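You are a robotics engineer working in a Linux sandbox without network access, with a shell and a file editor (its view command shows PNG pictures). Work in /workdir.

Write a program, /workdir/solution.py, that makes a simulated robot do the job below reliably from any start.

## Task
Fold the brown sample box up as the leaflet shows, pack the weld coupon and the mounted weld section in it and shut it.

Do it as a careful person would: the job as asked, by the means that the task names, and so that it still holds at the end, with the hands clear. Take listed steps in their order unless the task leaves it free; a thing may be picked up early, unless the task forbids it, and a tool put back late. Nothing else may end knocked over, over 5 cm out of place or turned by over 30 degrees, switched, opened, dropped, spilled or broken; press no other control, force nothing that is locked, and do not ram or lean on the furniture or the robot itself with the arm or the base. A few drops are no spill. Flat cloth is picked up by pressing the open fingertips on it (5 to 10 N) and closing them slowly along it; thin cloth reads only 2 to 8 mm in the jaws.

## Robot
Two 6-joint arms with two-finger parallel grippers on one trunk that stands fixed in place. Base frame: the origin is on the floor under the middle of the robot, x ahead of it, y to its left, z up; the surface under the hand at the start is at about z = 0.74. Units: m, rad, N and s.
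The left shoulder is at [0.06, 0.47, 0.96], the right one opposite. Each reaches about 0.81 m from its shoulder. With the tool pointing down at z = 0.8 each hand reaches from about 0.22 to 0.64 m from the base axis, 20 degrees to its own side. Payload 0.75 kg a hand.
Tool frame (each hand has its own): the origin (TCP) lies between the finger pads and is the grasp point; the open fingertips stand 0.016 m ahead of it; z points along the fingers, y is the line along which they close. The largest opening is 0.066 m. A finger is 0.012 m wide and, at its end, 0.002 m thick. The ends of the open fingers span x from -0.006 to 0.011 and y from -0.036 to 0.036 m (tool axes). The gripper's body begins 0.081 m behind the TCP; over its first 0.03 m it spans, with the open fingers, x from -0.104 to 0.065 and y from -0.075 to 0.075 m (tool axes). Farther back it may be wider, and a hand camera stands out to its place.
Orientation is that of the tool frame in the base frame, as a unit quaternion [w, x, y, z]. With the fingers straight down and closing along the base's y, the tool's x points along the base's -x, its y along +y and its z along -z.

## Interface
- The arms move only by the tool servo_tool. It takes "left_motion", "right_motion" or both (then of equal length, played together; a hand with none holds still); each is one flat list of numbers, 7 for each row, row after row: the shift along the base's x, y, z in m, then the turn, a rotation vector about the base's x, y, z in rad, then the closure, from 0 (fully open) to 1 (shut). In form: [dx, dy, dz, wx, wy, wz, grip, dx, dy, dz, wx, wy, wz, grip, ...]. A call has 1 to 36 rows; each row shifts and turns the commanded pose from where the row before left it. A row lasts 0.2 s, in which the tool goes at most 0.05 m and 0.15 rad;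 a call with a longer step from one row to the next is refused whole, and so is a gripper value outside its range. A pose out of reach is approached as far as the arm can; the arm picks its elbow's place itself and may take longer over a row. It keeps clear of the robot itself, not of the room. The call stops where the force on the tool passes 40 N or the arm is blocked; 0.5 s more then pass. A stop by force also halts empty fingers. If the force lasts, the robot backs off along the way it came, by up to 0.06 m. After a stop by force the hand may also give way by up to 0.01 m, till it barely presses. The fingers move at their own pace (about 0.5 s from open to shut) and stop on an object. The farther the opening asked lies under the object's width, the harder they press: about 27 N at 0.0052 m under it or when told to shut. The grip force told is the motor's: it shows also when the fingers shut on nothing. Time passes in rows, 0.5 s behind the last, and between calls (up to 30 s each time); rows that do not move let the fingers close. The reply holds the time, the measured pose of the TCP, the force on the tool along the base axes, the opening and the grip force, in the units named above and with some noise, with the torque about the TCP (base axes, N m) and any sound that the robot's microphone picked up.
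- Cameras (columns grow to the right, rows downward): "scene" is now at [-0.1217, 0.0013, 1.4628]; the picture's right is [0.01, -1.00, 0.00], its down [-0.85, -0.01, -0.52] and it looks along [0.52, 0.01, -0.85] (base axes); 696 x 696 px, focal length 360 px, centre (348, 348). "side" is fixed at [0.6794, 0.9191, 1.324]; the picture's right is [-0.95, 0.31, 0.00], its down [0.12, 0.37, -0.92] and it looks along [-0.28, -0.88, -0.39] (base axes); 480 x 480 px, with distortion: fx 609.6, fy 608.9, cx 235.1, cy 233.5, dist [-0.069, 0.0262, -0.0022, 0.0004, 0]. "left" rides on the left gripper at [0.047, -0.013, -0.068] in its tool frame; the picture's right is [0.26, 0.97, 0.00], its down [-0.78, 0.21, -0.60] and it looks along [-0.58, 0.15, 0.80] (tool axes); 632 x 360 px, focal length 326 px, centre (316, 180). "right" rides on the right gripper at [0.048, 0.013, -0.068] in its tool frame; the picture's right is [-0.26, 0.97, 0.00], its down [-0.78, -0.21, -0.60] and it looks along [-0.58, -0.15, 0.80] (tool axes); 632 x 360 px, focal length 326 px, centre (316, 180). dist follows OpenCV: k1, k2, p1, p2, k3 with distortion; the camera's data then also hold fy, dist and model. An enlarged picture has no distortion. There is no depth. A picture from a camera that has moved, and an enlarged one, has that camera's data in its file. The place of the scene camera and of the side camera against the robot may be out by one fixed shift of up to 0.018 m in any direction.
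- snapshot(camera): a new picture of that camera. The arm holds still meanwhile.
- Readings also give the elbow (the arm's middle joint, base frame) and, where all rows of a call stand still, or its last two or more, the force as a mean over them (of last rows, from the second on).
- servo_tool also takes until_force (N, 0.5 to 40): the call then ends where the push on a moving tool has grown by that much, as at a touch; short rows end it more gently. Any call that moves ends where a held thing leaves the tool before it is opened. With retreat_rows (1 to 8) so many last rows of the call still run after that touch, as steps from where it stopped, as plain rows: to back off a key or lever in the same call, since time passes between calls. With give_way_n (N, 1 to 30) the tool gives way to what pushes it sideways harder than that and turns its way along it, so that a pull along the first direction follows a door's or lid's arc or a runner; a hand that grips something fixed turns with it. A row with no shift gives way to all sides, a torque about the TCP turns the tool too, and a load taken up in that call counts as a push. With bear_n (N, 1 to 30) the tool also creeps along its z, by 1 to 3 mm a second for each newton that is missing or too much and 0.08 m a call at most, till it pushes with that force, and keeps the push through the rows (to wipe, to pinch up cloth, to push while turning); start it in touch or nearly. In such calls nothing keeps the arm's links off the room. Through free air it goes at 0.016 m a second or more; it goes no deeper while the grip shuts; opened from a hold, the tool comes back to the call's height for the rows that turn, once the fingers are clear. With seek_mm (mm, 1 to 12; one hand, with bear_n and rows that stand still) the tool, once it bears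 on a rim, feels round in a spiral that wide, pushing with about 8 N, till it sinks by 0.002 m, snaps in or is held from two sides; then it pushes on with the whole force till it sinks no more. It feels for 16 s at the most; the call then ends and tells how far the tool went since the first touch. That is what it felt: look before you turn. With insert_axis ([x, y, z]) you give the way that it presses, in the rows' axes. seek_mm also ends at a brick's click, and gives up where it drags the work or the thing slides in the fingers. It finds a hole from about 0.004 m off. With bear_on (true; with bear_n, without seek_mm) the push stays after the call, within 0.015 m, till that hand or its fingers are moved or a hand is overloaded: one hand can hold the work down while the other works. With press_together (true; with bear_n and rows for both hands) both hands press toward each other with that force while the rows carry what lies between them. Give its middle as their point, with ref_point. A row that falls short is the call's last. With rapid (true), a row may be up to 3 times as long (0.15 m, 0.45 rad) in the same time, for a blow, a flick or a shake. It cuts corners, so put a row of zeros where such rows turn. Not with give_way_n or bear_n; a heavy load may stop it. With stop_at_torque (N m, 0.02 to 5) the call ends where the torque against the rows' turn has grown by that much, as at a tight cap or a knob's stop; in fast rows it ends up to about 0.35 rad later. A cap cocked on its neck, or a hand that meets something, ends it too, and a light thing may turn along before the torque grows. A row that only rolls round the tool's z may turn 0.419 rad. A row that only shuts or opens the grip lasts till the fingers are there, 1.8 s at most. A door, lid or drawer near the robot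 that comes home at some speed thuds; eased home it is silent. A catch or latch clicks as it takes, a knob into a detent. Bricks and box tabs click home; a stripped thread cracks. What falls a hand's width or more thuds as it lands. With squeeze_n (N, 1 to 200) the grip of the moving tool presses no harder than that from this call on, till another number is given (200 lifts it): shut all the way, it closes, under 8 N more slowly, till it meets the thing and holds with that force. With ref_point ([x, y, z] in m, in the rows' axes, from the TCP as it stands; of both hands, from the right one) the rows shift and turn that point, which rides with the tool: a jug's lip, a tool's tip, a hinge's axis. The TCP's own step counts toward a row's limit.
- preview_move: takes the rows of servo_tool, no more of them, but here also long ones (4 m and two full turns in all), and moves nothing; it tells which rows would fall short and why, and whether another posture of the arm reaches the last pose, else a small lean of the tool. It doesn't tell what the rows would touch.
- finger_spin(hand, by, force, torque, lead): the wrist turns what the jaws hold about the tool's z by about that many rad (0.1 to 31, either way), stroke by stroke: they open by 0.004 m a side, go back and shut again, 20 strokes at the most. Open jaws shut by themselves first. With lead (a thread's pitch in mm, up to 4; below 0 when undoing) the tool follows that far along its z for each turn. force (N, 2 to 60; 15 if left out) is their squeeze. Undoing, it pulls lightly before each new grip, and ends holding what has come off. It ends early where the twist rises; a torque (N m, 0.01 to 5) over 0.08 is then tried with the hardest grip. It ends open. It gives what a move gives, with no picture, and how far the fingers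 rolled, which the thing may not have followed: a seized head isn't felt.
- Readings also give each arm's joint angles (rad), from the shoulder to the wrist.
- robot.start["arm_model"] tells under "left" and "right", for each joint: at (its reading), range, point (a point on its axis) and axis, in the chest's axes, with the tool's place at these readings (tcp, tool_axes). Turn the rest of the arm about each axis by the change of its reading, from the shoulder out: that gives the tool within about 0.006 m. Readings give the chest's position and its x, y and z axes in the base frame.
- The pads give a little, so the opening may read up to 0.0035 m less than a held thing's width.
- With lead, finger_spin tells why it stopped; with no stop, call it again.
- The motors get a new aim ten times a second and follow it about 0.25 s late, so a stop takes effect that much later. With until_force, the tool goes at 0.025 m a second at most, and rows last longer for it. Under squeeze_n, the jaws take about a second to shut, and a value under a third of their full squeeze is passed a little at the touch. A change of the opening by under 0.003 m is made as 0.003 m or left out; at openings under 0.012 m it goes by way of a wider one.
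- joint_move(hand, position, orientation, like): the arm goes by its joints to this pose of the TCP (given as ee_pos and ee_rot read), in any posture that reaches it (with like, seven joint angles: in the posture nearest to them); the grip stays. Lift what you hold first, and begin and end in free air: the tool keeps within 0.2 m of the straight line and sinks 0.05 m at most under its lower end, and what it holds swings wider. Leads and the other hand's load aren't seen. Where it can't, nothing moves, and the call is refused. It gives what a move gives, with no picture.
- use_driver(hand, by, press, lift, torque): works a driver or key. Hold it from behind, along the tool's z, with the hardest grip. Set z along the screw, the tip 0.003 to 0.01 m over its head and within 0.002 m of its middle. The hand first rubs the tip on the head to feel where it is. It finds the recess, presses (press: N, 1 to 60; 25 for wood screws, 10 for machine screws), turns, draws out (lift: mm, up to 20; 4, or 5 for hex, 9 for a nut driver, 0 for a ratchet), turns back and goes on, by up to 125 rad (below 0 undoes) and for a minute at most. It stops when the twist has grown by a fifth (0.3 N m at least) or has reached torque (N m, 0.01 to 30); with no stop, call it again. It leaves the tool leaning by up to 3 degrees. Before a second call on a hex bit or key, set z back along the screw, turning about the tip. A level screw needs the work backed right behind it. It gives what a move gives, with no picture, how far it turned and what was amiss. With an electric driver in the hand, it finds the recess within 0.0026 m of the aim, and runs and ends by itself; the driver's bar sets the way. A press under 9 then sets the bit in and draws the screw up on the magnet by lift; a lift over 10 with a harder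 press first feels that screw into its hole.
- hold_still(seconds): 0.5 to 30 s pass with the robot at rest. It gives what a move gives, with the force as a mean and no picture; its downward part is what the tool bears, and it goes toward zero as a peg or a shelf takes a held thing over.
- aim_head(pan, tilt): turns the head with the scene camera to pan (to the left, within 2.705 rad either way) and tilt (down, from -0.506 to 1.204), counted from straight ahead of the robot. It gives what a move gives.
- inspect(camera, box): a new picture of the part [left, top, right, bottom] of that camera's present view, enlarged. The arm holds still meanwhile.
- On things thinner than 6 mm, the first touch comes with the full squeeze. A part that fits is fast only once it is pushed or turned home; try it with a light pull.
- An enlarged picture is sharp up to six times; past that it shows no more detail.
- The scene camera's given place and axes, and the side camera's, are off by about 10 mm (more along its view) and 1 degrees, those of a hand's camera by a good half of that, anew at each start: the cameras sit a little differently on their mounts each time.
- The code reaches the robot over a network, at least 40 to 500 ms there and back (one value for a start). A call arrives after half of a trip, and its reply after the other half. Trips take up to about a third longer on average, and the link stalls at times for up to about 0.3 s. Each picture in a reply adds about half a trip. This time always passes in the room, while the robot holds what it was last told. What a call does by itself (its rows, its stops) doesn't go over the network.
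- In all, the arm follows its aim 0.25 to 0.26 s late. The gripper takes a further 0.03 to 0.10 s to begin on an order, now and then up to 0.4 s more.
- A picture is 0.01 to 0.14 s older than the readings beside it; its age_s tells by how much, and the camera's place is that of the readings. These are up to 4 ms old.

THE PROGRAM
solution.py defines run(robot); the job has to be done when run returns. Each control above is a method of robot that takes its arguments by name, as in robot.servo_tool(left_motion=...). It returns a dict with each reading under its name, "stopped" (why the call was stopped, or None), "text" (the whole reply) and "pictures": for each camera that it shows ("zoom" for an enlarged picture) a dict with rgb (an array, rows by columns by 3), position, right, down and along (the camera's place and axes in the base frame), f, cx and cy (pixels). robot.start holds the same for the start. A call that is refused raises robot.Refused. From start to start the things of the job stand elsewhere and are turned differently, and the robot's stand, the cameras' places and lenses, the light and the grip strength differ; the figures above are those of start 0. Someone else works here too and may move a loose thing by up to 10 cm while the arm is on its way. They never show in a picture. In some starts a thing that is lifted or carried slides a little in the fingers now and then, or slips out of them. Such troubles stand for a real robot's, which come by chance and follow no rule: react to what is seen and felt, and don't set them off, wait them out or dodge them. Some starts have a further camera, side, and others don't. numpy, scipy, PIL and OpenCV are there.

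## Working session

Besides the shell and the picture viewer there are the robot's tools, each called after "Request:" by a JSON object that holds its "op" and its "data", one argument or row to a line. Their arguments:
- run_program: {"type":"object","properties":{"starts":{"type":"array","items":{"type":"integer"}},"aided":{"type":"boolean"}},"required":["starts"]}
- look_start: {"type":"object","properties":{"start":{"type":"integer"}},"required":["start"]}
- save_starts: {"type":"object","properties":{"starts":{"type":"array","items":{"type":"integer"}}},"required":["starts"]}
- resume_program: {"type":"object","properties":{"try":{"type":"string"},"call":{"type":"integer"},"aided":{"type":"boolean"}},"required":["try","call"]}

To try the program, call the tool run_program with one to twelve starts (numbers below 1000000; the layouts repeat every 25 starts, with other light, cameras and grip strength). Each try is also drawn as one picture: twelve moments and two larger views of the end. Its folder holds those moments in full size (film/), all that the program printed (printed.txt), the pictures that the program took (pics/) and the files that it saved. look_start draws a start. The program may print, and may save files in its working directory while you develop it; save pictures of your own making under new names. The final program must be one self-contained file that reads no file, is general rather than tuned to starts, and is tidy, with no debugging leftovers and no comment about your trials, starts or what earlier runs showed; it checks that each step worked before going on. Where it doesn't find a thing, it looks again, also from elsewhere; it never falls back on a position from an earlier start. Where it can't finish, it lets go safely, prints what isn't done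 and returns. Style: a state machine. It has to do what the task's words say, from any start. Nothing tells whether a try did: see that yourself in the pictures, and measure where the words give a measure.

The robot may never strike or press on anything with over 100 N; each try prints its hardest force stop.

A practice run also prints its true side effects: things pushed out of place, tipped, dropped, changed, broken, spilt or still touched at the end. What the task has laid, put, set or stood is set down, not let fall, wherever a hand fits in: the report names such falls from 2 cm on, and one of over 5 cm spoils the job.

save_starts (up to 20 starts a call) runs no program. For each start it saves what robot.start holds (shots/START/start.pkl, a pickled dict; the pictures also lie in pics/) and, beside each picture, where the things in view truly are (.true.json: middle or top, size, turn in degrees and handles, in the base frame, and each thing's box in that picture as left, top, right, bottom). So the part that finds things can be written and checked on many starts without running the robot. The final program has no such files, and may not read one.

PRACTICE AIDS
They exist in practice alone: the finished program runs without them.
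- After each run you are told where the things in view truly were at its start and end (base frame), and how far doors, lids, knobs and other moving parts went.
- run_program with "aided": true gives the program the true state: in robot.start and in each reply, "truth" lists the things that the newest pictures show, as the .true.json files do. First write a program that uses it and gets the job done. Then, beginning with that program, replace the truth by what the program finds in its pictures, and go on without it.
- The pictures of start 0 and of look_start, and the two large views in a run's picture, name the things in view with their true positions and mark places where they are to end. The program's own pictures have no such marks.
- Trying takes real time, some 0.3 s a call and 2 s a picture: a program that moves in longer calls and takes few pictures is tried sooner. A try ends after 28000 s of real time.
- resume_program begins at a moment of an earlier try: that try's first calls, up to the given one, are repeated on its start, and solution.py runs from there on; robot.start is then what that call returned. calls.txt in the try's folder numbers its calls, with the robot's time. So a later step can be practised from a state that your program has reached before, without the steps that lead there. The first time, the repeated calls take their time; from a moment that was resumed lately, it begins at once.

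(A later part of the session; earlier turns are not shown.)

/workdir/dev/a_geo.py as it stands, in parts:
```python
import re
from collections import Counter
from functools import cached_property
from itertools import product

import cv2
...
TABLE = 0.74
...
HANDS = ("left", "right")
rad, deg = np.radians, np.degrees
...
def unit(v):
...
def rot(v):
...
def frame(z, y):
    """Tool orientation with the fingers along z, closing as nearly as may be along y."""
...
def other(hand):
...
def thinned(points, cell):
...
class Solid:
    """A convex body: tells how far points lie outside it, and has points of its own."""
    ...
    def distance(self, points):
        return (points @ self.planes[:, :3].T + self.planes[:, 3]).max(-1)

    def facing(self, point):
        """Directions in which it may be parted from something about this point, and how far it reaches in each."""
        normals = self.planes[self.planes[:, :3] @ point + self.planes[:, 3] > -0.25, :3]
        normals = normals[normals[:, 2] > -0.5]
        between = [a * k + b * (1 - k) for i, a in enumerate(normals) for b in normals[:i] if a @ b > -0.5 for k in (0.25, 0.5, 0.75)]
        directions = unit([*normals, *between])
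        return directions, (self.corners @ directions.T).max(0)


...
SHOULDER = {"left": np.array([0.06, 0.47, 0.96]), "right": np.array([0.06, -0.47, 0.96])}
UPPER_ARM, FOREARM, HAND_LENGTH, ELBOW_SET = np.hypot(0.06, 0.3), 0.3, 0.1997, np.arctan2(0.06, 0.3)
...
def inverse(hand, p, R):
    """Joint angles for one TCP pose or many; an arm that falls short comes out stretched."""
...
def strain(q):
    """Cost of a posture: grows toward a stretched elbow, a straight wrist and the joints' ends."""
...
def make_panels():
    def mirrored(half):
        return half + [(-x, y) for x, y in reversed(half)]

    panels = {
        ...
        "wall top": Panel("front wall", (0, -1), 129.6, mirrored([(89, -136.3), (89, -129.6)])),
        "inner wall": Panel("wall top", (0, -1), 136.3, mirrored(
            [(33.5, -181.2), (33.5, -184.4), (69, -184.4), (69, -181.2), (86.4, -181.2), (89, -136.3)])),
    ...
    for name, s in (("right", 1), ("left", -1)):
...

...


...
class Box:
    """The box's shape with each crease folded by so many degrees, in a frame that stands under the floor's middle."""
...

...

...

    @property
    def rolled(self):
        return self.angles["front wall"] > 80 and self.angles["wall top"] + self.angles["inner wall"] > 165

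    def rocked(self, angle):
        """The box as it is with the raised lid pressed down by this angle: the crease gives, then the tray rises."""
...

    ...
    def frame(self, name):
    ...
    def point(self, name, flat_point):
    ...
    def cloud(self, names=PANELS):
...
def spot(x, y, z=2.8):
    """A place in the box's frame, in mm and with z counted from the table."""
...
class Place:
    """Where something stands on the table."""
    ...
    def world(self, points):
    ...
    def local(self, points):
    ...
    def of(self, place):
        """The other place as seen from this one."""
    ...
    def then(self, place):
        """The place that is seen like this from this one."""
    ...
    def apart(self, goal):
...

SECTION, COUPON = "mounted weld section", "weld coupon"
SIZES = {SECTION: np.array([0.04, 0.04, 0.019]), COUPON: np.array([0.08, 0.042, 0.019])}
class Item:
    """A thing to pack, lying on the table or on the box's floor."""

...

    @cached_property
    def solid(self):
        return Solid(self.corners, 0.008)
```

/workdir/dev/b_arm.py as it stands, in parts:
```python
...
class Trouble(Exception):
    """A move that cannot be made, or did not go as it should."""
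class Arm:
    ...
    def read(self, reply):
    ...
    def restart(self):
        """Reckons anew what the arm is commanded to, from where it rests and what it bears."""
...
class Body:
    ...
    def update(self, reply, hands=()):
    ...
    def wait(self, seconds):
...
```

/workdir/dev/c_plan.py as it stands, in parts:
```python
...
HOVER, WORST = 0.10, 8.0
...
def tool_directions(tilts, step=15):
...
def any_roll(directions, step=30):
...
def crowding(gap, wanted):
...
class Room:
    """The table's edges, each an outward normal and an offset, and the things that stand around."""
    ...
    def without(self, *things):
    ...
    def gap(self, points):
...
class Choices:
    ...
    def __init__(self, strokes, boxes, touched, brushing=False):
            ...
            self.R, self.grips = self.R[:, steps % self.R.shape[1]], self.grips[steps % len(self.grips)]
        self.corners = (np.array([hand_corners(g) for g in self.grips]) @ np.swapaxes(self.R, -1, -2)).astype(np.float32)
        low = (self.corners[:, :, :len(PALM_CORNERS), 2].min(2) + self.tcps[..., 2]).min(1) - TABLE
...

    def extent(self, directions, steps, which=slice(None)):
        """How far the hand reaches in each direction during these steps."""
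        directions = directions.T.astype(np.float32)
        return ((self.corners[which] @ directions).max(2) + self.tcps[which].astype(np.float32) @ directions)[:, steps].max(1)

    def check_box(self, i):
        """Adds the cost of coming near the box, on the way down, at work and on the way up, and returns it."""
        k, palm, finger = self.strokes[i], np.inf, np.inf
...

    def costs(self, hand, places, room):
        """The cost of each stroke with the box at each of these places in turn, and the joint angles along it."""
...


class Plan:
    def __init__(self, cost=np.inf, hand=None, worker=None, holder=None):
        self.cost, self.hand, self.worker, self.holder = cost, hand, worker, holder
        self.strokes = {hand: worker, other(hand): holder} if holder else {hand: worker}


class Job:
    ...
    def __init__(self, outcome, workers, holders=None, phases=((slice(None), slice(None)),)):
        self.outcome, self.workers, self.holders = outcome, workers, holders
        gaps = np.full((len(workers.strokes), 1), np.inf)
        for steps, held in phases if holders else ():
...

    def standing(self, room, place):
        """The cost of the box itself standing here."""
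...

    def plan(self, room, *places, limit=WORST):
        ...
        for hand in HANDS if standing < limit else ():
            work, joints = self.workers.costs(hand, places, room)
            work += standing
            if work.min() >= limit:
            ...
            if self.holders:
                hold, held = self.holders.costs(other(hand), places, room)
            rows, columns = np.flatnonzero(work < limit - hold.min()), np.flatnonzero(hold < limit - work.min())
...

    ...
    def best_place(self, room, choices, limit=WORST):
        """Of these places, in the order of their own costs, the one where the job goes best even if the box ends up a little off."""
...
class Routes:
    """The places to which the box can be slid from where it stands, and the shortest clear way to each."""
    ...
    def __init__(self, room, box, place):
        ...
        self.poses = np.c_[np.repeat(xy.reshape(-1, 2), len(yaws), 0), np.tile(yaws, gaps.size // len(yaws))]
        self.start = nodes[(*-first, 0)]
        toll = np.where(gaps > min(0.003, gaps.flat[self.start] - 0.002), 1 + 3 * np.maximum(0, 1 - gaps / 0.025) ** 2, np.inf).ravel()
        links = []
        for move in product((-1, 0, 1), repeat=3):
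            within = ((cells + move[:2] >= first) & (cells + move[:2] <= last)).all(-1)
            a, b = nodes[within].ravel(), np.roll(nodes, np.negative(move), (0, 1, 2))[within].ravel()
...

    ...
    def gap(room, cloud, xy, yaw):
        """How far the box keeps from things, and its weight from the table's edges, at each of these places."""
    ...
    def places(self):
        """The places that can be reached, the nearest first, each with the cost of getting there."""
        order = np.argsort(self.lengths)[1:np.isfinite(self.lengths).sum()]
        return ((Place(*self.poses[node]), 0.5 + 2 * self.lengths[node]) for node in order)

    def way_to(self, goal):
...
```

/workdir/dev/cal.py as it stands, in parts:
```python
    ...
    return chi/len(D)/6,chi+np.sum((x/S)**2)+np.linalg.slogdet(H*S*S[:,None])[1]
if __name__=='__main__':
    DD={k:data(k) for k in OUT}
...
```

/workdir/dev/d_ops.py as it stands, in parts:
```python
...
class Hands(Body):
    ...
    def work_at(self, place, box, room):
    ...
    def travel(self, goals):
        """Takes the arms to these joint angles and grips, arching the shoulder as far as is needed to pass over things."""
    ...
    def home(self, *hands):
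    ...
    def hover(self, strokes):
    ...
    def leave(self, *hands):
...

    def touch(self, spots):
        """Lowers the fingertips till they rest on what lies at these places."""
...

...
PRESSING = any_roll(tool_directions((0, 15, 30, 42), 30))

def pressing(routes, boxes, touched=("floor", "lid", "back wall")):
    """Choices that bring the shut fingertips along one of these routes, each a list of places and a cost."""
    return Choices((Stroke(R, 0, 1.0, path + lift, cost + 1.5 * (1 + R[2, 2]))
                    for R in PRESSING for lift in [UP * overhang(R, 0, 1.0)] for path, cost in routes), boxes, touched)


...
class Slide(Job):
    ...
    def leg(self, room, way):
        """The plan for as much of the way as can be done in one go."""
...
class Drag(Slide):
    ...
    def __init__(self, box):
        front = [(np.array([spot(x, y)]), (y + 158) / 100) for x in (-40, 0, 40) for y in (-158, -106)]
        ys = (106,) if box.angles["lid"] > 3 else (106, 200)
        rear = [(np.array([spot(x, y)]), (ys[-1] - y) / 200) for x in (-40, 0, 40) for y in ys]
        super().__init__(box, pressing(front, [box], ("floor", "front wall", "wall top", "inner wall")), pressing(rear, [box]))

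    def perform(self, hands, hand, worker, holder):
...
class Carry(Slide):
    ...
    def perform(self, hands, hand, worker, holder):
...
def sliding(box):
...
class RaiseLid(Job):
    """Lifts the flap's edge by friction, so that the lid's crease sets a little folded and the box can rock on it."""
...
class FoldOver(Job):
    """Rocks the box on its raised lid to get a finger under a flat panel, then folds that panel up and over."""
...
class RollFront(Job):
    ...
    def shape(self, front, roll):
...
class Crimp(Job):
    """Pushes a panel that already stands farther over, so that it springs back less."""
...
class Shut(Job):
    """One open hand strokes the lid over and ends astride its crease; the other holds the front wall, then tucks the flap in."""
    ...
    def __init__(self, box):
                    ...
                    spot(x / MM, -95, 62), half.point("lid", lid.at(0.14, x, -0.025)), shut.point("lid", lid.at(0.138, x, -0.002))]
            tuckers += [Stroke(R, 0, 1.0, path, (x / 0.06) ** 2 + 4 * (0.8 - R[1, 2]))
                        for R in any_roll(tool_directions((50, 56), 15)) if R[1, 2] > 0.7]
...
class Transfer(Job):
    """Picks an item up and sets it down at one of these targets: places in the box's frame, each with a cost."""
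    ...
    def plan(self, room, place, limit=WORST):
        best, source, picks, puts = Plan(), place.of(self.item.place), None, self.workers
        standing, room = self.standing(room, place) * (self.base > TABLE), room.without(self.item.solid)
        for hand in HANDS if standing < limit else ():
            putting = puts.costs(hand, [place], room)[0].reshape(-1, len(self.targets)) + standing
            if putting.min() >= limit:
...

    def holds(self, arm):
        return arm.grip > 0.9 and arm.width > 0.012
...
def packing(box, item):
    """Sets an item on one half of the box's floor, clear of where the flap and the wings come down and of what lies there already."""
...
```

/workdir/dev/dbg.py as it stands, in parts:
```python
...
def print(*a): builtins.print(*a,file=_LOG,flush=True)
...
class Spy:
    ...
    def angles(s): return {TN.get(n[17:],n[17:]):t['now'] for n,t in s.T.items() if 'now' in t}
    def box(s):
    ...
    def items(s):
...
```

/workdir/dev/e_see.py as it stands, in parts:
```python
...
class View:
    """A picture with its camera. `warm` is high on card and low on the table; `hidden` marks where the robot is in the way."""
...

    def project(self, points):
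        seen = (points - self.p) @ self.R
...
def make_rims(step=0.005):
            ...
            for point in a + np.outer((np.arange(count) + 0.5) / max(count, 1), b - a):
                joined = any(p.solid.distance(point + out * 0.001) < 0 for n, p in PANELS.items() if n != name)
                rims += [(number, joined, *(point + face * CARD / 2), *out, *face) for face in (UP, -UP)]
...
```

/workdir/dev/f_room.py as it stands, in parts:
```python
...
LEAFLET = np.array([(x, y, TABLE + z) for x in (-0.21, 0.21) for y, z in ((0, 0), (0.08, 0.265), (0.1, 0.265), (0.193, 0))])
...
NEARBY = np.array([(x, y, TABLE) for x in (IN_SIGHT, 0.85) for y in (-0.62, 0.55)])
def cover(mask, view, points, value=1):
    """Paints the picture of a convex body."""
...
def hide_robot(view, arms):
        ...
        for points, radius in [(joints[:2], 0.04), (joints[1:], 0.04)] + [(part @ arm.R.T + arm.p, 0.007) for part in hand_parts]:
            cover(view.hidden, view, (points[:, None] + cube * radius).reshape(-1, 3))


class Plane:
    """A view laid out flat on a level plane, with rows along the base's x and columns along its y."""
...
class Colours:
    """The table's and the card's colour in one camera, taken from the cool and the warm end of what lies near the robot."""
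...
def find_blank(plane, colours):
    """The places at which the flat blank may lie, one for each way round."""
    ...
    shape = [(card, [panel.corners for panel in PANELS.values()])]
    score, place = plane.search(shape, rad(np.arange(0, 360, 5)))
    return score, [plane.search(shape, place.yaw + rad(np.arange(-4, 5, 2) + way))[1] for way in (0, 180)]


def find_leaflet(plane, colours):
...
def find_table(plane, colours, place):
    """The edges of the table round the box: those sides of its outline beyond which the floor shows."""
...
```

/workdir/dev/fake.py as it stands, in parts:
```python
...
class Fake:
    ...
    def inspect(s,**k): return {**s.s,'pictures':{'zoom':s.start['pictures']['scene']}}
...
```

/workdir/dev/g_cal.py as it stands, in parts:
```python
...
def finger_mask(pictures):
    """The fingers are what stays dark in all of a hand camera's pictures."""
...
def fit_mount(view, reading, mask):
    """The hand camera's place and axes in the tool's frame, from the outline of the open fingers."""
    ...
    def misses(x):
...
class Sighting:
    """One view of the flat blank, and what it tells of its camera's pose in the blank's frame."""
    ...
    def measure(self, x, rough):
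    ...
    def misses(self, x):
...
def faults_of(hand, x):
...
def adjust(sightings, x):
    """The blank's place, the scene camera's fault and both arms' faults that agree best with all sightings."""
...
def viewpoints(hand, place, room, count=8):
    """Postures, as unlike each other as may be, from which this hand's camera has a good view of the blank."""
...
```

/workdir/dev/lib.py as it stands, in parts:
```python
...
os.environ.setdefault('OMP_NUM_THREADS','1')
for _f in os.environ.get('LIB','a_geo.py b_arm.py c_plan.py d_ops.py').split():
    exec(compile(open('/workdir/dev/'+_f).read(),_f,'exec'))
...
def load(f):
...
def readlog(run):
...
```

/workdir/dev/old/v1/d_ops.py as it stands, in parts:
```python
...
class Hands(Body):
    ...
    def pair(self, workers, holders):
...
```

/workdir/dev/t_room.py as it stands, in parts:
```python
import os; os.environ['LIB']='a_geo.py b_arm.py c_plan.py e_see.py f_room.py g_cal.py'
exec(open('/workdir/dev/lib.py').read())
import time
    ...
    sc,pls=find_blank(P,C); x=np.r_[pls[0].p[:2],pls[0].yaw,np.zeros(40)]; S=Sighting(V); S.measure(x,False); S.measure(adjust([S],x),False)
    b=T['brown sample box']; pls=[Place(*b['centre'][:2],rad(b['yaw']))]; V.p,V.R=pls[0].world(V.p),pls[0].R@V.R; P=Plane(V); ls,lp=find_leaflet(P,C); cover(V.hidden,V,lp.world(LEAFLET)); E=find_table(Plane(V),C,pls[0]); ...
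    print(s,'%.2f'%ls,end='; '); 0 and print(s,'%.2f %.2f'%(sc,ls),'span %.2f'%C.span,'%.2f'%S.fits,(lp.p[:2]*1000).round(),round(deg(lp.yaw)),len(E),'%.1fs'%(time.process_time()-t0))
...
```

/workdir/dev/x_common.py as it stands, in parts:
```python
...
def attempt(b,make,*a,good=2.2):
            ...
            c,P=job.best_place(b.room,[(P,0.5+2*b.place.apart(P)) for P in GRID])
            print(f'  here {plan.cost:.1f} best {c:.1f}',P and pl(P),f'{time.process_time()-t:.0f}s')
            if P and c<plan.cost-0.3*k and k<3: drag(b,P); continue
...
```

```bash
cd /workdir/dev; cat > i_eyes.py <<'E'


# ---------------------------------------------------------------- looking

class Eyes:
    """The cameras, and what has been learnt of their faults."""

    def __init__(self, hands):
        self.hands, self.robot = hands, hands.robot
        self.fault, self.wide, self.colours = np.zeros(6), None, None

    def aim(self, pan, tilt):
        self.hands.update(self.robot.aim_head(pan=pan, tilt=tilt))
        self.fault, self.wide = np.zeros(6), View(self.robot.snapshot(camera="scene")["pictures"]["scene"])

    def picture(self, points, margin=0.0):
        """An enlarged picture of these points and their surroundings."""
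        wide = self.wide.shifted(self.fault)
        uv = wide.project(points)
        half = min(np.ptp(uv, axis=0).max() / 2 + margin * wide.f / 0.9, wide.size.min() / 2 - 1)
        middle = np.clip((uv.min(0) + uv.max(0)) / 2, half, wide.size - half)
        return self.robot.inspect(camera="scene", box=[int(x) for x in (*(middle - half), *(middle + half))])["pictures"]["zoom"]

    def view(self, points, margin=0.0):
        return hide_robot(View(self.picture(points, margin)).shifted(self.fault), self.hands.arms)

    def sight_blank(self):
        """A sighting of the flat blank, and the estimate (as in `adjust`) that it leads to."""
        plane = Plane(self.view(NEARBY))
        self.colours = Colours(plane)
        places = find_blank(plane, self.colours)
        picture, found = self.picture(places[0].world(Box().cloud()), 0.05), []
        for place in places:
            sighting = Sighting(View(picture))
            sighting.view.hidden = hide_robot(View(picture).shifted(self.fault), self.hands.arms).hidden
            x = np.r_[place.p[:2], place.yaw, self.fault, np.zeros(34)]
            sighting.measure(x, True)
            found.append((sighting, x))
        sighting, x = max(found, key=lambda pair: pair[0].fits)
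        if sighting.fits < 0.7:
            raise Trouble("the flat blank is not to be seen")
        return sighting, adjust([sighting], x)

    def survey(self):
        """The blank's place and the room, as well as the scene camera alone can tell them."""
        x = self.sight_blank()[1]
        self.fault = x[3:9]
        return Place(*x[:3]), self.map_room(Place(*x[:3]))

    def map_room(self, place):
        view = self.view(NEARBY)
        score, leaflet = find_leaflet(Plane(view), self.colours)
        things = [leaflet.world(LEAFLET)] * (score > 0.15)
        for corners in things:
            cover(view.hidden, view, corners)
        return Room(find_table(Plane(view), self.colours, place), [Solid(corners, 1) for corners in things])

    def tour(self, hand, place, room):
        """Sightings of the blank by one hand's camera."""
        arm, shots = self.hands.arms[hand], []
        for joints in viewpoints(hand, place, room):
            self.hands.travel({hand: (joints, 0.0)})
            self.hands.wait(0.5)
            shots.append((self.robot.snapshot(camera=hand)["pictures"][hand], arm.reading))
        self.hands.home(hand)
        mask = finger_mask([picture for picture, _ in shots])
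        mount = fit_mount(View(shots[0][0]), shots[0][1], mask)
        sightings = [Sighting(View(picture), hand, reading, mount) for picture, reading in shots]
        for sighting in sightings:
            sighting.view.hidden = np.float32(cv2.dilate(mask[::2, ::2], np.ones((9, 9))))
        return sightings

    def calibrate(self, room):
        """Finds the faults of the scene camera and of both arms from many views of the blank; returns the blank's place."""
        first, x = self.sight_blank()
        self.hands.work_at(Place(*x[:3]), Box(), room)
        sightings = [first, *(sighting for hand in HANDS for sighting in self.tour(hand, Place(*x[:3]), room))]
        if Place(*self.sight_blank()[1][:3]).apart(Place(*x[:3])) > 0.005:
            raise Trouble("the blank has been moved")
        for rough in (True, False):
            for sighting in sightings[1:]:
                sighting.measure(x, rough)
            x = adjust(sightings, x)
        agreed = Counter(s.hand for s in sightings if s.fits > 0.6 and np.linalg.norm(s.misses(x)) < 8)
        if min(agreed[hand] for hand in HANDS) < 4:
            raise Trouble("the cameras do not agree about the blank")
        self.fault = x[3:9]
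        for hand, arm in self.hands.arms.items():
            arm.calibrate(faults_of(hand, x))
        return Place(*x[:3])
E
cat > j_main.py <<'E'


# ---------------------------------------------------------------- the state machine

def folding(box, name, top, hold=8):
    if box.angles[name] >= 50:
        return Crimp(box, name, top, hold)
    return FoldOver(box, name, top, hold) if box.angles["lid"] >= 13 else RaiseLid(box)


def both(part, least, job, *arguments):
    return [(f"{side} {part}", least, job, (f"{side} {part}", *arguments)) for side in ("right", "left")]


# The leaflet's folds. Those of a stage may come in any order: the crease, the least angle that will do, the job and its arguments.
STAGES = (both("side", 74, folding, 146),
          both("front ear", 72, FoldEar, 160),
          [("front wall", 28, folding, ("front wall", 88, 3))],
          [("inner wall", 76, RollFront, ())],
          both("back ear", 72, FoldEar, 160),
          [*both("wing", 87, folding, 160), ("flap", 48, folding, ("flap", 120, 4))],
          [("back wall", 13, CreaseBack, ())])
HEAD_AIMS = ((0.0, 0.95), (-0.25, 0.85), (0.25, 1.05))
EASY, HARD, TRIES = 1.5, 4.5, 6


class Stuck(Exception):
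    """The job cannot be finished."""


class Packer:
    """Each state is a method that returns the next one."""

    def __init__(self, robot):
        self.hands = Hands(robot)
        self.eyes, self.tries = Eyes(self.hands), Counter()
        self.fixtures, self.box, self.place, self.items, self.packed = Room(), Box(), None, {}, set()
        self.job, self.plan, self.goal, self.calibrated = None, None, None, False

    def run(self):
        state = self.survey
        while state:
            try:
                state = state()
            except (Trouble, self.hands.robot.Refused) as trouble:
                print(f"{state.__name__}: {trouble}")
                state = self.recover
            except Stuck as reason:
                print(f"cannot go on: {reason}")
                state = self.give_up

    def count(self, what, most=TRIES):
        self.tries[what] += 1
        if self.tries[what] > most:
            raise Stuck(f"'{what}' has been tried {most} times")

    @property
    def loose(self):
        return [item for item in self.items.values() if item.base == TABLE]

    @property
    def room(self):
        return Room(self.fixtures.edges, self.fixtures.things[1:] + [item.solid for item in self.loose])

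    def open_jobs(self):
        """The jobs that may come next."""
        if self.box.shut and len(self.packed) == len(SIZES):
            return []
        for stage in STAGES[4 * self.box.rolled:]:
            jobs = [job(self.box, *arguments) for name, least, job, arguments in stage
                    if self.box.angles[name] < least or name == "inner wall"]
            if jobs:
                return jobs
        for name in SIZES:
            if name not in self.packed:
                if name not in self.items:
                    raise Trouble(f"the {name} is not to be seen")
                return [packing(self.loaded(set(SIZES) - {name}), self.items[name])]
        return [Shut(self.box)]

    def loaded(self, names):
        inside = [item for name, item in self.items.items() if name in names and item.base > TABLE]
        return Box(self.box.angles, [self.place.local(item.solid.points) for item in inside])

    def search(self, jobs, room, limit):
        """The best place to which the box can be slid for one of these jobs: its cost, the way there and the job."""
        routes, best = Routes(room, self.box, self.place), (np.inf, None, None)
        for job in jobs:
            cost, goal = job.best_place(room, routes.places(), min(limit, best[0]))
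            if goal:
                best = (cost, routes.way_to(goal), job)
        return best

    def survey(self):
        self.count("find the blank")
        self.hands.home()
        self.eyes.aim(*HEAD_AIMS[(self.tries["find the blank"] - 1) % len(HEAD_AIMS)])
        self.place, self.fixtures = self.eyes.survey()
        return self.calibrate

    def calibrate(self):
        self.place = self.eyes.calibrate(self.fixtures)
        self.fixtures, self.calibrated = self.eyes.map_room(self.place), True
        return self.look

    def look(self):
        job, self.job = self.job, None
        self.box, self.place = self.eyes.find_box(self.box, job.outcome if job else self.box, job.way if job else [self.place])
        self.items = self.eyes.find_items(self.box, self.place, self.fixtures, self.items)
        self.packed -= {item.name for item in self.loose}
        self.box = self.loaded(SIZES)
        return self.move if self.goal and self.place.apart(self.goal) > 0.03 else self.choose

    def choose(self):
        jobs, room, self.goal = self.open_jobs(), self.room, None
        if not jobs:
            return self.finish
        self.job, self.plan = min(((job, job.plan(room, self.place)) for job in jobs), key=lambda pair: pair[1].cost)
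        here = self.plan.cost - 0.5 * self.tries["new place"]
        if here > EASY and self.tries["new place"] < 5:
            cost, way, _ = self.search(jobs, room, min(here, WORST))
            if min(cost, here) > HARD and self.loose:
                _, freed, job = self.search(jobs, self.fixtures, min(cost, here, WORST + 1) - 1)
                if freed and self.plan_parking(freed, job):
                    return self.work
            if way:
                self.tries["new place"] += 1
                self.job, self.goal, self.tries["slide"] = None, way[-1], 0
                return self.move
        if not self.plan.hand:
            raise Stuck(f"the hands cannot reach the box for '{self.job.name}'")
        self.count(self.job.name)
        self.tries["new place"] = 0
        return self.work

    def plan_parking(self, way, job):
        """Plans to set aside the item that is most in the way of this move and this job."""
        swept = thinned(np.vstack([way[-1].world(job.sweep), *(place.world(self.box.cloud()) for place in way)]) * [1, 1, 0], 0.02)

        def distance(point):
            return np.linalg.norm(swept[:, :2] - point[:2], axis=1).min()

        for item in sorted(self.loose, key=lambda item: distance(item.place.p)):
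            room, spots = self.room.without(item.solid), []
            for x, y in product(np.arange(0.3, 0.7, 0.04), np.arange(-0.48, 0.5, 0.04)):
                at = np.array([[x, y, TABLE + 0.01]])
                if room.inside(at) > 0.055 and room.gap(at) > 0.075 and distance(at[0]) > max(0.08, distance(item.place.p) + 0.03):
                    spots.append((np.linalg.norm(at[0, :2] - item.place.p[:2]) + 8 * max(0, 0.22 - distance(at[0])), x, y))
            targets = [(self.place.of(Place(x, y, item.place.yaw + rad(swing))), cost + abs(swing) / 200)
                       for cost, x, y in sorted(spots)[:30] for swing in (0, 45, -45)]
            if targets and self.tries["park " + item.name] < 4:
                parking = Transfer(self.box, item, targets, TABLE)
                plan = parking.plan(self.room, self.place)
                if plan.hand:
                    self.tries["park " + item.name] += 1
                    self.job, self.plan = parking, plan
                    return True
        return False

    def move(self):
        self.tries["slide"] += 1
        job = sliding(self.box)
        self.plan = job.leg(self.room, Routes(self.room, self.box, self.place).way_to(self.goal))
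        if not self.plan.hand or self.tries["slide"] > TRIES:
            return self.choose
        self.job = job
        return self.work

    def work(self):
        hands, job, plan = self.hands, self.job, self.plan
        job.way = job.way or [self.place]
        hands.work_at(self.place, self.box, job.room(self.room))
        hands.hover(plan.strokes)
        if self.eyes.sees_change(self.box, self.place, self.loose):
            self.count("follow things that were moved")
            self.job = None
        else:
            try:
                job.perform(hands, plan.hand, plan.worker, plan.holder)
                self.note_done(job, plan)
            except Trouble as trouble:
                print(f"{job.name}: {trouble}")
                job.give_up(hands, plan)
            hands.work_at(job.way[-1], job.outcome, job.room(self.room))
        hands.leave(*plan.strokes)
        return self.look

    def note_done(self, job, plan):
        if isinstance(job, Transfer):
            self.items[job.name] = plan.target
            self.packed |= {job.name}

    def recover(self):
        self.count("recover", 12)
        self.hands.free()
        return self.look if self.calibrated else self.survey

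    def finish(self):
        self.hands.wait(10)
        self.box, self.place = self.eyes.find_box(self.box, self.box, [self.place])
        if not self.box.shut:
            return self.choose
        print("done: the box is folded, packed and shut")

    def give_up(self):
        with suppress(Trouble, self.hands.robot.Refused):
            self.hands.free()
        folds = [name for stage in STAGES[4 * self.box.rolled:] for name, least, *_ in stage if self.box.angles[name] < least]
        print("not done:", ", ".join([f"fold the {name}" for name in folds] + [f"pack the {name}" for name in SIZES if name not in self.packed]
                                     + ["shut the box"]))


def run(robot):
    Packer(robot).run()
E
python3 - <<'E'
def edit(f,*pairs):
    s=open(f).read()
    for a,b in pairs:
        assert a in s,(f,a); s=s.replace(a,b,1)
    open(f,'w').write(s)
edit('a_geo.py',("from collections import Counter\n","from collections import Counter\nfrom contextlib import suppress\nfrom copy import copy\n"),
('''    def rocked(self, angle):''','''    @property
    def shut(self):
        return self.angles["back wall"] > 80 and self.angles["back wall"] + self.angles["lid"] > 175 and self.angles["flap"] > 78

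    def rocked(self, angle):'''))
edit('e_see.py',('''    def project(self, points):''','''    def shifted(self, fault):
        view = copy(self)
        view.p, view.R = self.p + fault[:3], rot(fault[3:]) @ self.R
        return view

    def project(self, points):'''))
edit('f_room.py',('''            cover(view.hidden, view, (points[:, None] + cube * radius).reshape(-1, 3))
''','''            cover(view.hidden, view, (points[:, None] + cube * radius).reshape(-1, 3))
    return view
'''),('''    score, place = plane.search(shape, rad(np.arange(0, 360, 5)))
    return score, [plane.search(shape, place.yaw + rad(np.arange(-4, 5, 2) + way))[1] for way in (0, 180)]
''','''    place = plane.search(shape, rad(np.arange(0, 360, 5)))[1]
    return [plane.search(shape, place.yaw + rad(np.arange(-4, 5, 2) + way))[1] for way in (0, 180)]
'''))
edit('c_plan.py',('''        self.outcome, self.workers, self.holders = outcome, workers, holders
''','''        self.outcome, self.workers, self.holders, self.way = outcome, workers, holders, []
'''),('''    def standing(self, room, place):''','''    def room(self, room):
        """The room, with only those things in it that the hands have to keep off."""
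        return room

    def standing(self, room, place):'''))
edit('d_ops.py',('''        standing, room = self.standing(room, place) * (self.base > TABLE), room.without(self.item.solid)
''','''        standing, room = self.standing(room, place) if self.base > TABLE else 0, self.room(room)
'''),('''    def holds(self, arm):''','''    def room(self, room):
        return room.without(self.item.solid)

    def holds(self, arm):'''),('''    def touch(self, spots):''','''    def free(self):
        """Opens both hands, wherever they are, and takes them home."""
        for arm in self.arms.values():
            arm.restart()
        self.move({hand: [dict(grip=min(arm.grip, 0.5), rows=3)] for hand, arm in self.arms.items()})
        self.leave(*HANDS)

    def touch(self, spots):'''))
E
cat > t_plan.py <<'E'
"""planner dry run with ideal outcomes: t_plan.py STARTS"""
import os; os.environ['LIB']='a_geo.py b_arm.py c_plan.py d_ops.py e_see.py f_room.py g_cal.py i_eyes.py j_main.py'
exec(open('/workdir/dev/lib.py').read())
import time
R=pickle.load(open('/workdir/dev/rooms2.pkl','rb'))
SH={'right ':'R','left ':'L','front ':'f','back ':'b','inner wall':'roll','mounted weld section':'sec','weld coupon':'cou','side':'s','ear':'e','wing':'w','wall':'w'}
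def short(n):
    for a,b in SH.items(): n=n.replace(a,b)
    return n
class Sim(Packer):
    def __init__(s,n):
        E,L,T=R[n]; s.tries=Counter(); s.fixtures=Room(E,[Solid(Place(*L).world(LEAFLET),1)]); s.box=Box(); b=T['brown sample box']; s.rng=np.random.default_rng(n)
        s.place=Place(*b['centre'][:2],rad(b['yaw'])); s.items={k:Item(k,Place(*T[k]['centre'][:2],rad(T[k]['yaw']))) for k in SIZES}; s.packed=set(); s.job=s.goal=None; s.out=[]
    def look(s):
        s.job=None; s.packed-={i.name for i in s.loose}; s.box=s.loaded(SIZES)
        return s.move if s.goal and s.place.apart(s.goal)>0.03 else s.choose
    def work(s):
        j,p=s.job,s.plan
        if j.way:
            new=j.way[-1].then(Place(*s.rng.normal(0,0.003,2),s.rng.normal(0,0.02)))
            for k,i in s.items.items():
                if i.base>TABLE: s.items[k]=Item(k,new.then(s.place.of(i.place)),i.base)
            s.place=new; s.out.append(f"{type(j).__name__[0]}{p.cost:.0f}({new.p[0]*100:.0f},{new.p[1]*100:.0f},{deg(new.yaw)%360:.0f})")
        else:
            s.note_done(j,p); s.out.append(('PARK-' if getattr(j,'base',0)==TABLE else '')+f"{short(j.name)}:{p.cost:.1f}")
        s.box=j.outcome; return s.look
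    def finish(s): return None
    def run(s):
        st=s.choose
        try:
            while st: st=st()
        except Stuck as e: s.out.append('STUCK '+str(e))
if __name__=='__main__':
  for n in map(int,sys.argv[1:]):
    t=time.process_time(); s=Sim(n); s.run(); print(n,f'{time.process_time()-t:.0f}s',' '.join(s.out),flush=True)
E
(python3 t_plan.py 10 & python3 t_plan.py 14; wait) 2>&1 | tail -20
```

```text
c_plan.py:237: RuntimeWarning: invalid value encountered in multiply
  links.append(np.c_[a, b, toll[b] * np.linalg.norm(np.r_[self.STEP, 0.026] * move)])
c_plan.py:237: RuntimeWarning: invalid value encountered in multiply
  links.append(np.c_[a, b, toll[b] * np.linalg.norm(np.r_[self.STEP, 0.026] * move)])
10 101s D0(36,1,179) lid:0.2 D4(34,1,249) STUCK the hands cannot reach the box for 'right side'
14 338s D2(35,-1,184) lid:0.2 D3(45,-13,156) D1(49,-13,145) Rs:1.0 PARK-cou:0.7 C0(39,2,214) Ls:1.1 Lfe:0.5 C0(42,-3,334) Rfe:0.4 C0(42,-4,355) fw:0.5 roll:0.4 C0(39,-1,17) Rbe:0.7 C1(41,-4,167) Lbe:0.5 C0(45,8,158) flap:0.7 C0(53,5,127) Lw:0.7 C1(59,-1,106) Rw:0.8 C1(53,8,137) bw:2.9 C0(45,8,136) sec:0.8 cou:0.3 C0(45,8,157) shut:-0.1
```

```bash
cd /workdir/dev; python3 - <<'E'
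def edit(f,*pairs):
    s=open(f).read()
    for a,b in pairs:
        assert a in s,(f,a); s=s.replace(a,b,1)
    open(f,'w').write(s)
edit('c_plan.py',("        for move in product((-1, 0, 1), repeat=3):\n","        for move in filter(any, product((-1, 0, 1), repeat=3)):\n"),("0.5 + 2 * self.lengths[node]","0.6 + 3 * self.lengths[node]"))
edit('j_main.py',("EASY, HARD, TRIES = 1.5,","EASY, HARD, TRIES = 2.0,"))
edit('d_ops.py',('''        front = [(np.array([spot(x, y)]), (y + 158) / 100) for x in (-40, 0, 40) for y in (-158, -106)]
        ys = (106,) if box.angles["lid"] > 3 else (106, 200)
        rear = [(np.array([spot(x, y)]), (ys[-1] - y) / 200) for x in (-40, 0, 40) for y in ys]
        super().__init__(box, pressing(front, [box], ("floor", "front wall", "wall top", "inner wall")), pressing(rear, [box]))
''','''        spots = {"floor": [(0, -40), (0, 40)], "inner wall": [(0, -158)], "front wall": [(0, -106)], "back wall": [(0, 106)],
                 "lid": [(0, 200)], "right side": [(115, 0)], "left side": [(-115, 0)]}
        lying = [name for name in spots if box.frame(name)[0][2, 2] > 0.998]
        choices = pressing([(np.array([spot(*xy)]), 0) for name in lying for xy in spots[name]], [box], (*lying, "wall top"),
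                           any_roll(tool_directions((0, 20, 38), 45), 45))
        super().__init__(box, choices, choices)
        self.together += crowding(np.linalg.norm(choices.paths - choices.paths[:, 0], axis=-1) - 0.12, 0.2)
'''),('''def pressing(routes, boxes, touched=("floor", "lid", "back wall")):''','''def pressing(routes, boxes, touched=("floor", "lid", "back wall"), orientations=PRESSING):'''),
("for R in PRESSING for lift","for R in orientations for lift"))
E
cat > /tmp/t3.py <<'E'
import cProfile,pstats,sys
sys.argv=['x']; exec(open('/workdir/dev/t_plan.py').read())
pr=cProfile.Profile(); pr.enable(); s=Sim(10); s.run(); pr.disable(); print(' '.join(s.out))
pstats.Stats(pr).strip_dirs().sort_stats('cumtime').print_stats(26)
E
(python3 /tmp/t3.py | cut -c1-520 & python3 t_plan.py 14; wait) 2>&1 | grep -v '^$'
```

```text
D0(38,1,179) lid:0.2 D1(48,-11,159) Rs:1.3 C0(37,1,210) Ls:1.1 Lfe:0.5 C0(46,1,159) Rfe:0.8 fw:0.8 roll:0.6 C0(40,-5,178) Lbe:0.5 C0(40,4,206) Rbe:1.7 C0(40,13,174) flap:0.7 C0(49,1,135) Lw:0.8 C0(53,1,105) Rw:0.8 C0(49,7,125) bw:2.9 sec:0.4 cou:0.3 C0(49,7,156) shut:0.0
         35604233 function calls (35575123 primitive calls) in 304.686 seconds
   Ordered by: cumulative time
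   List reduced from 359 to 26 due to restriction <26>
   ncalls  tottime  percall  cumtime  percall filename:lineno(function)
        1    0.076    0.076  304.684  304.684 <string>:28(run)
       28    0.001    0.000  301.981   10.785 j_main.py:114(choose)
    47904    1.775    0.000  286.841    0.006 c_plan.py:165(plan)
       12    0.001    0.000  286.603   23.884 j_main.py:85(search)
       18    0.369    0.020  284.947   15.830 c_plan.py:197(best_place)
    96950   23.458    0.000  254.089    0.003 c_plan.py:108(costs)
  4041279  140.730    0.000  140.730    0.000 {method 'reduce' of 'numpy.ufunc' objects}
   387402   34.293    0.000  133.519    0.000 c_plan.py:89(extent)
  2679425    1.457    0.000  132.458    0.000 {method 'max' of 'numpy.ndarray' objects}
  2679480    0.839    0.000  131.001    0.000 _methods.py:41(_amax)
   387284   26.943    0.000   34.599    0.000 a_geo.py:91(facing)
150503/125800    0.190    0.000   21.393    0.000 {built-in method builtins.min}
    96950   11.050    0.000   19.604    0.000 a_geo.py:158(inverse)
   398423    4.823    0.000   18.918    0.000 a_geo.py:88(distance)
    53759    0.068    0.000   18.060    0.000 {built-in method builtins.max}
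    95840    0.063    0.000   17.992    0.000 c_plan.py:167(<genexpr>)
    47895    0.244    0.000   17.932    0.000 c_plan.py:161(standing)
    49022    0.093    0.000   15.902    0.000 c_plan.py:51(gap)
   244681    0.186    0.000   15.676    0.000 c_plan.py:52(<genexpr>)
       28    0.002    0.000   12.027    0.430 j_main.py:65(open_jobs)
     5418    0.245    0.000    9.815    0.002 c_plan.py:94(check_box)
   242107    8.945    0.000    8.945    0.000 a_geo.py:314(world)
       51    1.009    0.020    8.733    0.171 c_plan.py:148(__init__)
       23    0.002    0.000    7.924    0.345 j_main.py:5(folding)
    96950    7.470    0.000    7.741    0.000 a_geo.py:176(strain)
       19    0.018    0.001    7.394    0.389 d_ops.py:295(__init__)
14 282s D3(35,-1,184) lid:0.2 D4(44,-10,166) D1(49,-13,145) Rs:1.0 PARK-cou:0.7 C0(39,2,214) Ls:1.1 Lfe:0.5 C0(43,1,164) Rfe:0.8 fw:0.6 roll:0.4 Lbe:1.5 C0(47,4,35) Rbe:0.7 C0(55,-6,57) Rw:0.6 Lw:1.1 C0(47,-18,7) flap:0.9 C0(45,-15,8) bw:2.9 C0(33,-2,347) sec:0.8 cou:0.3 shut:-0.0
```

```bash
cd /workdir/dev; cat > ed.py <<'E'
def edit(f,*pairs):
    s=open('/workdir/dev/'+f).read()
    for a,b in pairs:
        assert a in s,(f,a); s=s.replace(a,b,1)
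    open('/workdir/dev/'+f,'w').write(s)
def between(f,a,b,new):
    s=open('/workdir/dev/'+f).read(); i=s.index(a); j=s.index(b,i) if b else len(s)
    open('/workdir/dev/'+f,'w').write(s[:i]+new+s[j:])
E
python3 - <<'E'
from ed import *
between('a_geo.py','    def facing(self, point):','\n\n# ----','''    @cached_property
    def facing(self):
        """Directions in which a hand over the table may be parted from it, and how far it reaches in each."""
        normals = self.planes[self.planes @ [0.42, 0, TABLE + 0.1, 1] > -0.45, :3]
        normals = normals[normals[:, 2] > -0.5]
        between = [a * k + b * (1 - k) for i, a in enumerate(normals) for b in normals[:i] if abs(a @ b) < 0.6 for k in (0.3, 0.7)]
        directions = unit([*normals, *between])
        return directions, (self.corners @ directions.T).max(0)
''')
between('c_plan.py','    def costs(self, hand, places, room):','\n\nclass Plan','''    def costs(self, hand, places, room, limit=WORST):
        """The cost of each stroke with the box at each of these places in turn, and the joint angles along those under the limit."""
        near = np.flatnonzero(self.cost < limit)
        for place in places:
            wrists = self.wrists[near] - place.local(SHOULDER[hand])
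            near = near[np.einsum("ijk,ijk->ij", wrists, wrists).max(1, initial=0) < (UPPER_ARM + FOREARM) ** 2]
        cost = np.full(len(self.cost), np.inf)
        if not len(near):
            return cost, {}
        q = inverse(hand, np.stack([place.world(self.tcps[near]) for place in places], 1),
                    np.array([place.R for place in places])[:, None] @ self.R[near, None])
        strains = strain(q).max(1)
        cost[near] = self.cost[near] + np.maximum(strains[:, :-2].max(1), 0.3 * strains[:, -2:].max(1))
        q, near = q[cost[near] < limit], near[cost[near] < limit]
        chain = q[:, :, np.r_[-2, np.arange(q.shape[2] - 2), -1]]
        jump = np.maximum(*(abs(np.diff(chain, axis=axis)).max((1, 2, 3), initial=0) for axis in (1, 2)))
        gap, paths = np.where(jump > 1.3, -1.0, 1.0), self.paths[near]
        for place in places if len(near) else ():
            gap = np.minimum(gap, np.where(paths[..., 2] < TABLE + 0.012, room.inside(place.world(paths)) - 0.01, 1).min(1))
            for thing in room.things:
                directions, extent = thing.facing
                offset, directions = place.p @ directions.T - extent, directions @ place.R
                rough = np.minimum((self.tcps[near] @ directions.T).min(1) - 0.1, (self.wrists[near] @ directions.T).min(1) - 0.11)
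                close = np.flatnonzero(((rough + offset).max(1) < 0.031) & (gap > 0))
                gap[close] = np.minimum(gap[close], (offset - self.extent(-directions, slice(None), near[close])).max(1))
        cost[near] += crowding(gap - 0.006, 0.025)
        return cost, dict(zip(near, q))
''')
edit('c_plan.py',('''        self.corners = (np.array(''','''        self.wrists = self.tcps - self.R[..., 2] * HAND_LENGTH
        self.corners = (np.array('''),
('''        directions = directions.T.astype(np.float32)
        return ((self.corners[which] @ directions).max(2) + self.tcps[which].astype(np.float32) @ directions)[:, steps].max(1)
''','''        directions = directions.T.astype(np.float32)
        corners = np.ascontiguousarray(np.moveaxis(self.corners[which], 2, 0))
        reach = (corners.reshape(-1, 3) @ directions).reshape(*corners.shape[:3], directions.shape[1]).max(0)
        return (reach + self.tcps[which].astype(np.float32) @ directions)[:, steps].max(1)
'''),
('''            work, joints = self.workers.costs(hand, places, room)
''','''            work, joints = self.workers.costs(hand, places, room, limit - standing)
'''),('''self.holders.costs(other(hand), places, room)''','''self.holders.costs(other(hand), places, room, limit - work.min())'''))
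edit('d_ops.py',("4 * (0.8 - R[1, 2])","4 * (0.83 - R[1, 2])"),("puts.costs(hand, [place], room)[0]","puts.costs(hand, [place], room, limit - standing)[0]"))
edit('j_main.py',('''        for job in jobs:
            cost, goal = job.best_place(room, routes.places(), min(limit, best[0]))
            if goal:
                best = (cost, routes.way_to(goal), job)
        return best
''','''        for bound in np.unique(np.minimum(limit, (2.4, 3.4, 5, WORST))):
            for job in jobs:
                cost, goal = job.best_place(room, routes.places(), min(bound, best[0]))
                if goal:
                    best = (cost, routes.way_to(goal), job)
            if best[1]:
                break
        return best
'''))
E
(python3 /tmp/t3.py | cut -c1-520 | head -24 & python3 t_plan.py 14; wait) 2>&1 | grep -v '^$'
```

```text
14 55s D3(35,-1,184) lid:0.2 D4(44,-10,166) D1(49,-13,145) Rs:1.0 PARK-cou:0.5 C0(39,2,214) Ls:1.2 Lfe:0.5 C0(43,1,164) Rfe:0.8 fw:0.6 roll:0.4 Lbe:1.5 C0(47,4,35) Rbe:0.7 C0(55,-3,87) Lw:0.6 Rw:0.9 C0(53,6,137) flap:1.0 bw:2.9 sec:2.0 cou:0.4 C0(51,6,168) shut:0.0
D0(38,1,179) lid:0.2 D1(48,-11,159) Rs:1.6 C0(37,1,210) Ls:1.1 Lfe:0.5 C0(46,1,159) Rfe:0.8 fw:1.1 roll:0.6 C0(40,-5,178) Lbe:0.5 C0(40,4,206) Rbe:1.7 C0(40,13,174) flap:0.7 C0(51,4,135) Lw:0.6 C0(53,1,105) Rw:0.8 C0(49,7,125) bw:2.9 sec:0.4 cou:0.3 C0(49,7,166) shut:0.0
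         38467234 function calls (38438211 primitive calls) in 134.292 seconds
   Ordered by: cumulative time
   List reduced from 363 to 26 due to restriction <26>
   ncalls  tottime  percall  cumtime  percall filename:lineno(function)
        1    0.088    0.088  134.289  134.289 <string>:28(run)
       28    0.001    0.000  131.262    4.688 j_main.py:117(choose)
       12    0.001    0.000  115.710    9.643 j_main.py:85(search)
    73833    1.695    0.000  115.523    0.002 c_plan.py:170(plan)
       25    0.551    0.022  113.922    4.557 c_plan.py:202(best_place)
   147654   20.830    0.000   73.935    0.001 c_plan.py:111(costs)
  3210780   41.773    0.000   41.773    0.000 {method 'reduce' of 'numpy.ufunc' objects}
  1867891    0.944    0.000   32.034    0.000 {method 'max' of 'numpy.ndarray' objects}
  1867946    0.580    0.000   31.091    0.000 _methods.py:41(_amax)
153861/129245    0.194    0.000   30.788    0.000 {built-in method builtins.min}
    79320    0.075    0.000   28.727    0.000 {built-in method builtins.max}
   147698    0.072    0.000   28.652    0.000 c_plan.py:172(<genexpr>)
    73824    0.274    0.000   28.581    0.000 c_plan.py:166(standing)
   455987    6.608    0.000   27.968    0.000 a_geo.py:88(distance)
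    74522    0.070    0.000   25.728    0.000 c_plan.py:51(gap)
   372043    0.264    0.000   25.513    0.000 c_plan.py:52(<genexpr>)
   204747    7.687    0.000   14.735    0.000 c_plan.py:90(extent)
```

```bash
cd /workdir/dev; python3 - <<'E'
from ed import *
edit('a_geo.py',("        return (points @ self.planes[:, :3].T + self.planes[:, 3]).max(-1)\n","        return (self.planes[:, :3] @ points.T + self.planes[:, 3:]).max(0)\n"))
edit('e_see.py',("p.solid.distance(point + out * 0.001) < 0","p.solid.distance(point[None] + out * 0.001)[0] < 0"))
edit('c_plan.py',('''        order = np.argsort(self.lengths)[1:np.isfinite(self.lengths).sum()]
''','''        order = np.argsort(self.lengths)[1:np.isfinite(self.lengths).sum()]
        order = order[self.chequered[order]]
'''),('''        self.start = nodes[(*-first, 0)]
''','''        self.start, self.chequered = nodes[(*-first, 0)], np.indices(gaps.shape).sum(0).ravel() % 2 == 0
'''),('''            wrists = self.wrists[near] - place.local(SHOULDER[hand])
            near = near[np.einsum("ijk,ijk->ij", wrists, wrists).max(1, initial=0) < (UPPER_ARM + FOREARM) ** 2]
''','''            shoulder = place.local(SHOULDER[hand])
            stretch = (self.wrist_terms @ np.r_[-2 * shoulder, 1]).max(0) + shoulder @ shoulder
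            near = near[stretch[near] < (UPPER_ARM + FOREARM) ** 2]
'''),('''        self.corners = (np.array(''','''        self.wrist_terms = np.ascontiguousarray(np.dstack([self.wrists, np.sum(self.wrists ** 2, -1)]).swapaxes(0, 1))
        self.corners = (np.array('''))
E
(python3 t_plan.py 0 2 4 6 8 10 12 14 16 18 20 22 24 > /tmp/p0.txt 2>&1 & python3 t_plan.py 1 3 5 7 9 11 13 15 17 19 21 23 > /tmp/p1.txt 2>&1 &) ; sleep 1; echo started
```

```text
started
```

```bash
cd /workdir/dev; grep -n -A10 "def true_place" pnp.py | cut -c1-260; python3 - <<'E'
exec(open('/workdir/dev/lib.py').read())
L=readlog('/workdir/runs/044_start10')
for t in L[-1].get('truth',[]): print(t)
E
cat /tmp/p0.txt /tmp/p1.txt
```

```text
4:def true_place(T):
5-    from scipy.optimize import least_squares
6-    A=[];B=[]
7-    for n,t in T.items():
8-        k={'lid flap':'flap','right lid wing':'right wing','left lid wing':'left wing'}.get(n[17:],n[17:])
9-        if k in PANELS and 'ear' not in k and 'wing' not in k: A.append(PANELS[k].hinge); B.append(t['pivot'])
10-    b=T['brown sample box']; A=np.array(A+[[0,0,0]]); B=np.array(B+[b['centre']])
11-    return Place(*least_squares(lambda x:(Place(*x).world(A)-B)[:,:2].ravel(),[*b['centre'][:2],rad(b['yaw'])]).x)
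12-def at(place,angles=None): return Box(angles,(),place.R,place.p+UP*(TABLE+CARD/2))
13-def coarse(V,box):
14-    s=4; card=cv2.resize(np.clip((V.warm-0.05)/0.06,-1,1)*(1-V.hidden),tuple(V.size//s),interpolation=cv2.INTER_AREA)
{'name': 'brown sample box', 'centre': [0.419, 0.122, 0.741], 'size': [0.183, 0.163, 0.003], 'yaw': 164.0, 'tilt': 0, 'foot_top_z': [0.74, 0.743]}
{'name': 'weld coupon', 'centre': [0.441, 0.086, 0.752], 'size': [0.08, 0.042, 0.019], 'yaw': -16.0, 'tilt': 0, 'foot_top_z': [0.743, 0.762]}
{'name': 'brown sample box inside', 'top': [0.418, 0.12, 0.743], 'size': [0.156, 0.126], 'yaw': 164.0}
{'name': 'mounted weld section', 'centre': [0.372, 0.112, 0.752], 'size': [0.04, 0.04, 0.019], 'yaw': -166.0, 'tilt': 0, 'foot_top_z': [0.743, 0.762]}
{'name': 'brown sample box wall top', 'centre': [0.44, 0.197, 0.789], 'moves': 'turns', 'axis': [0.96, -0.28, 0.0], 'pivot': [0.441, 0.201, 0.789], 'now': 94.4, 'shut_open': [90.0, 0.0]}
{'name': 'brown sample box right side', 'centre': [0.331, 0.148, 0.766], 'moves': 'turns', 'axis': [0.28, 0.96, 0.0], 'pivot': [0.331, 0.148, 0.741], 'now': 89.7, 'shut_open': [90.0, 0.0]}
{'name': 'brown sample box front wall', 'centre': [0.441, 0.201, 0.766], 'moves': 'turns', 'axis': [0.96, -0.28, 0.0], 'pivot': [0.441, 0.2, 0.741], 'now': 89.4, 'shut_open': [90.0, 0.0]}
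{'name': 'brown sample box right lid wing', 'centre': [0.336, 0.141, 0.768], 'handles': [[0.341, 0.151, 0.754]], 'moves': 'turns', 'axis': [-0.28, -0.96, 0.04], 'pivot': [0.333, 0.14, 0.786], 'now': 97.6, 'shut_open': [90.0, 0.0]}
{'name': 'brown sample box inner wall', 'centre': [0.439, 0.194, 0.765], 'handles': [[0.439, 0.193, 0.75]], 'moves': 'turns', 'axis': [0.96, -0.28, 0.0], 'pivot': [0.44, 0.194, 0.789], 'now': 84.8, 'shut_open': [90.0, 0.0]}
{'name': 'brown sample box lid flap', 'centre': [0.438, 0.189, 0.763], 'handles': [[0.438, 0.19, 0.751]], 'moves': 'turns', 'axis': [-0.96, 0.28, 0.0], 'pivot': [0.438, 0.189, 0.783], 'now': 84.8, 'shut_open': [90.0, 0.0]}
{'name': 'brown sample box lid', 'centre': [0.417, 0.115, 0.786], 'moves': 'turns', 'axis': [-0.96, 0.28, 0.0], 'pivot': [0.395, 0.042, 0.789], 'now': 94.9, 'shut_open': [90.0, 0.0]}
{'name': 'brown sample box right back ear', 'centre': [0.335, 0.065, 0.766], 'handles': [[0.354, 0.059, 0.761]], 'moves': 'turns', 'axis': [0.0, 0.0, 1.0], 'pivot': [0.309, 0.073, 0.766], 'now': 89.4, 'shut_open': [90.0, 0.0]}
```

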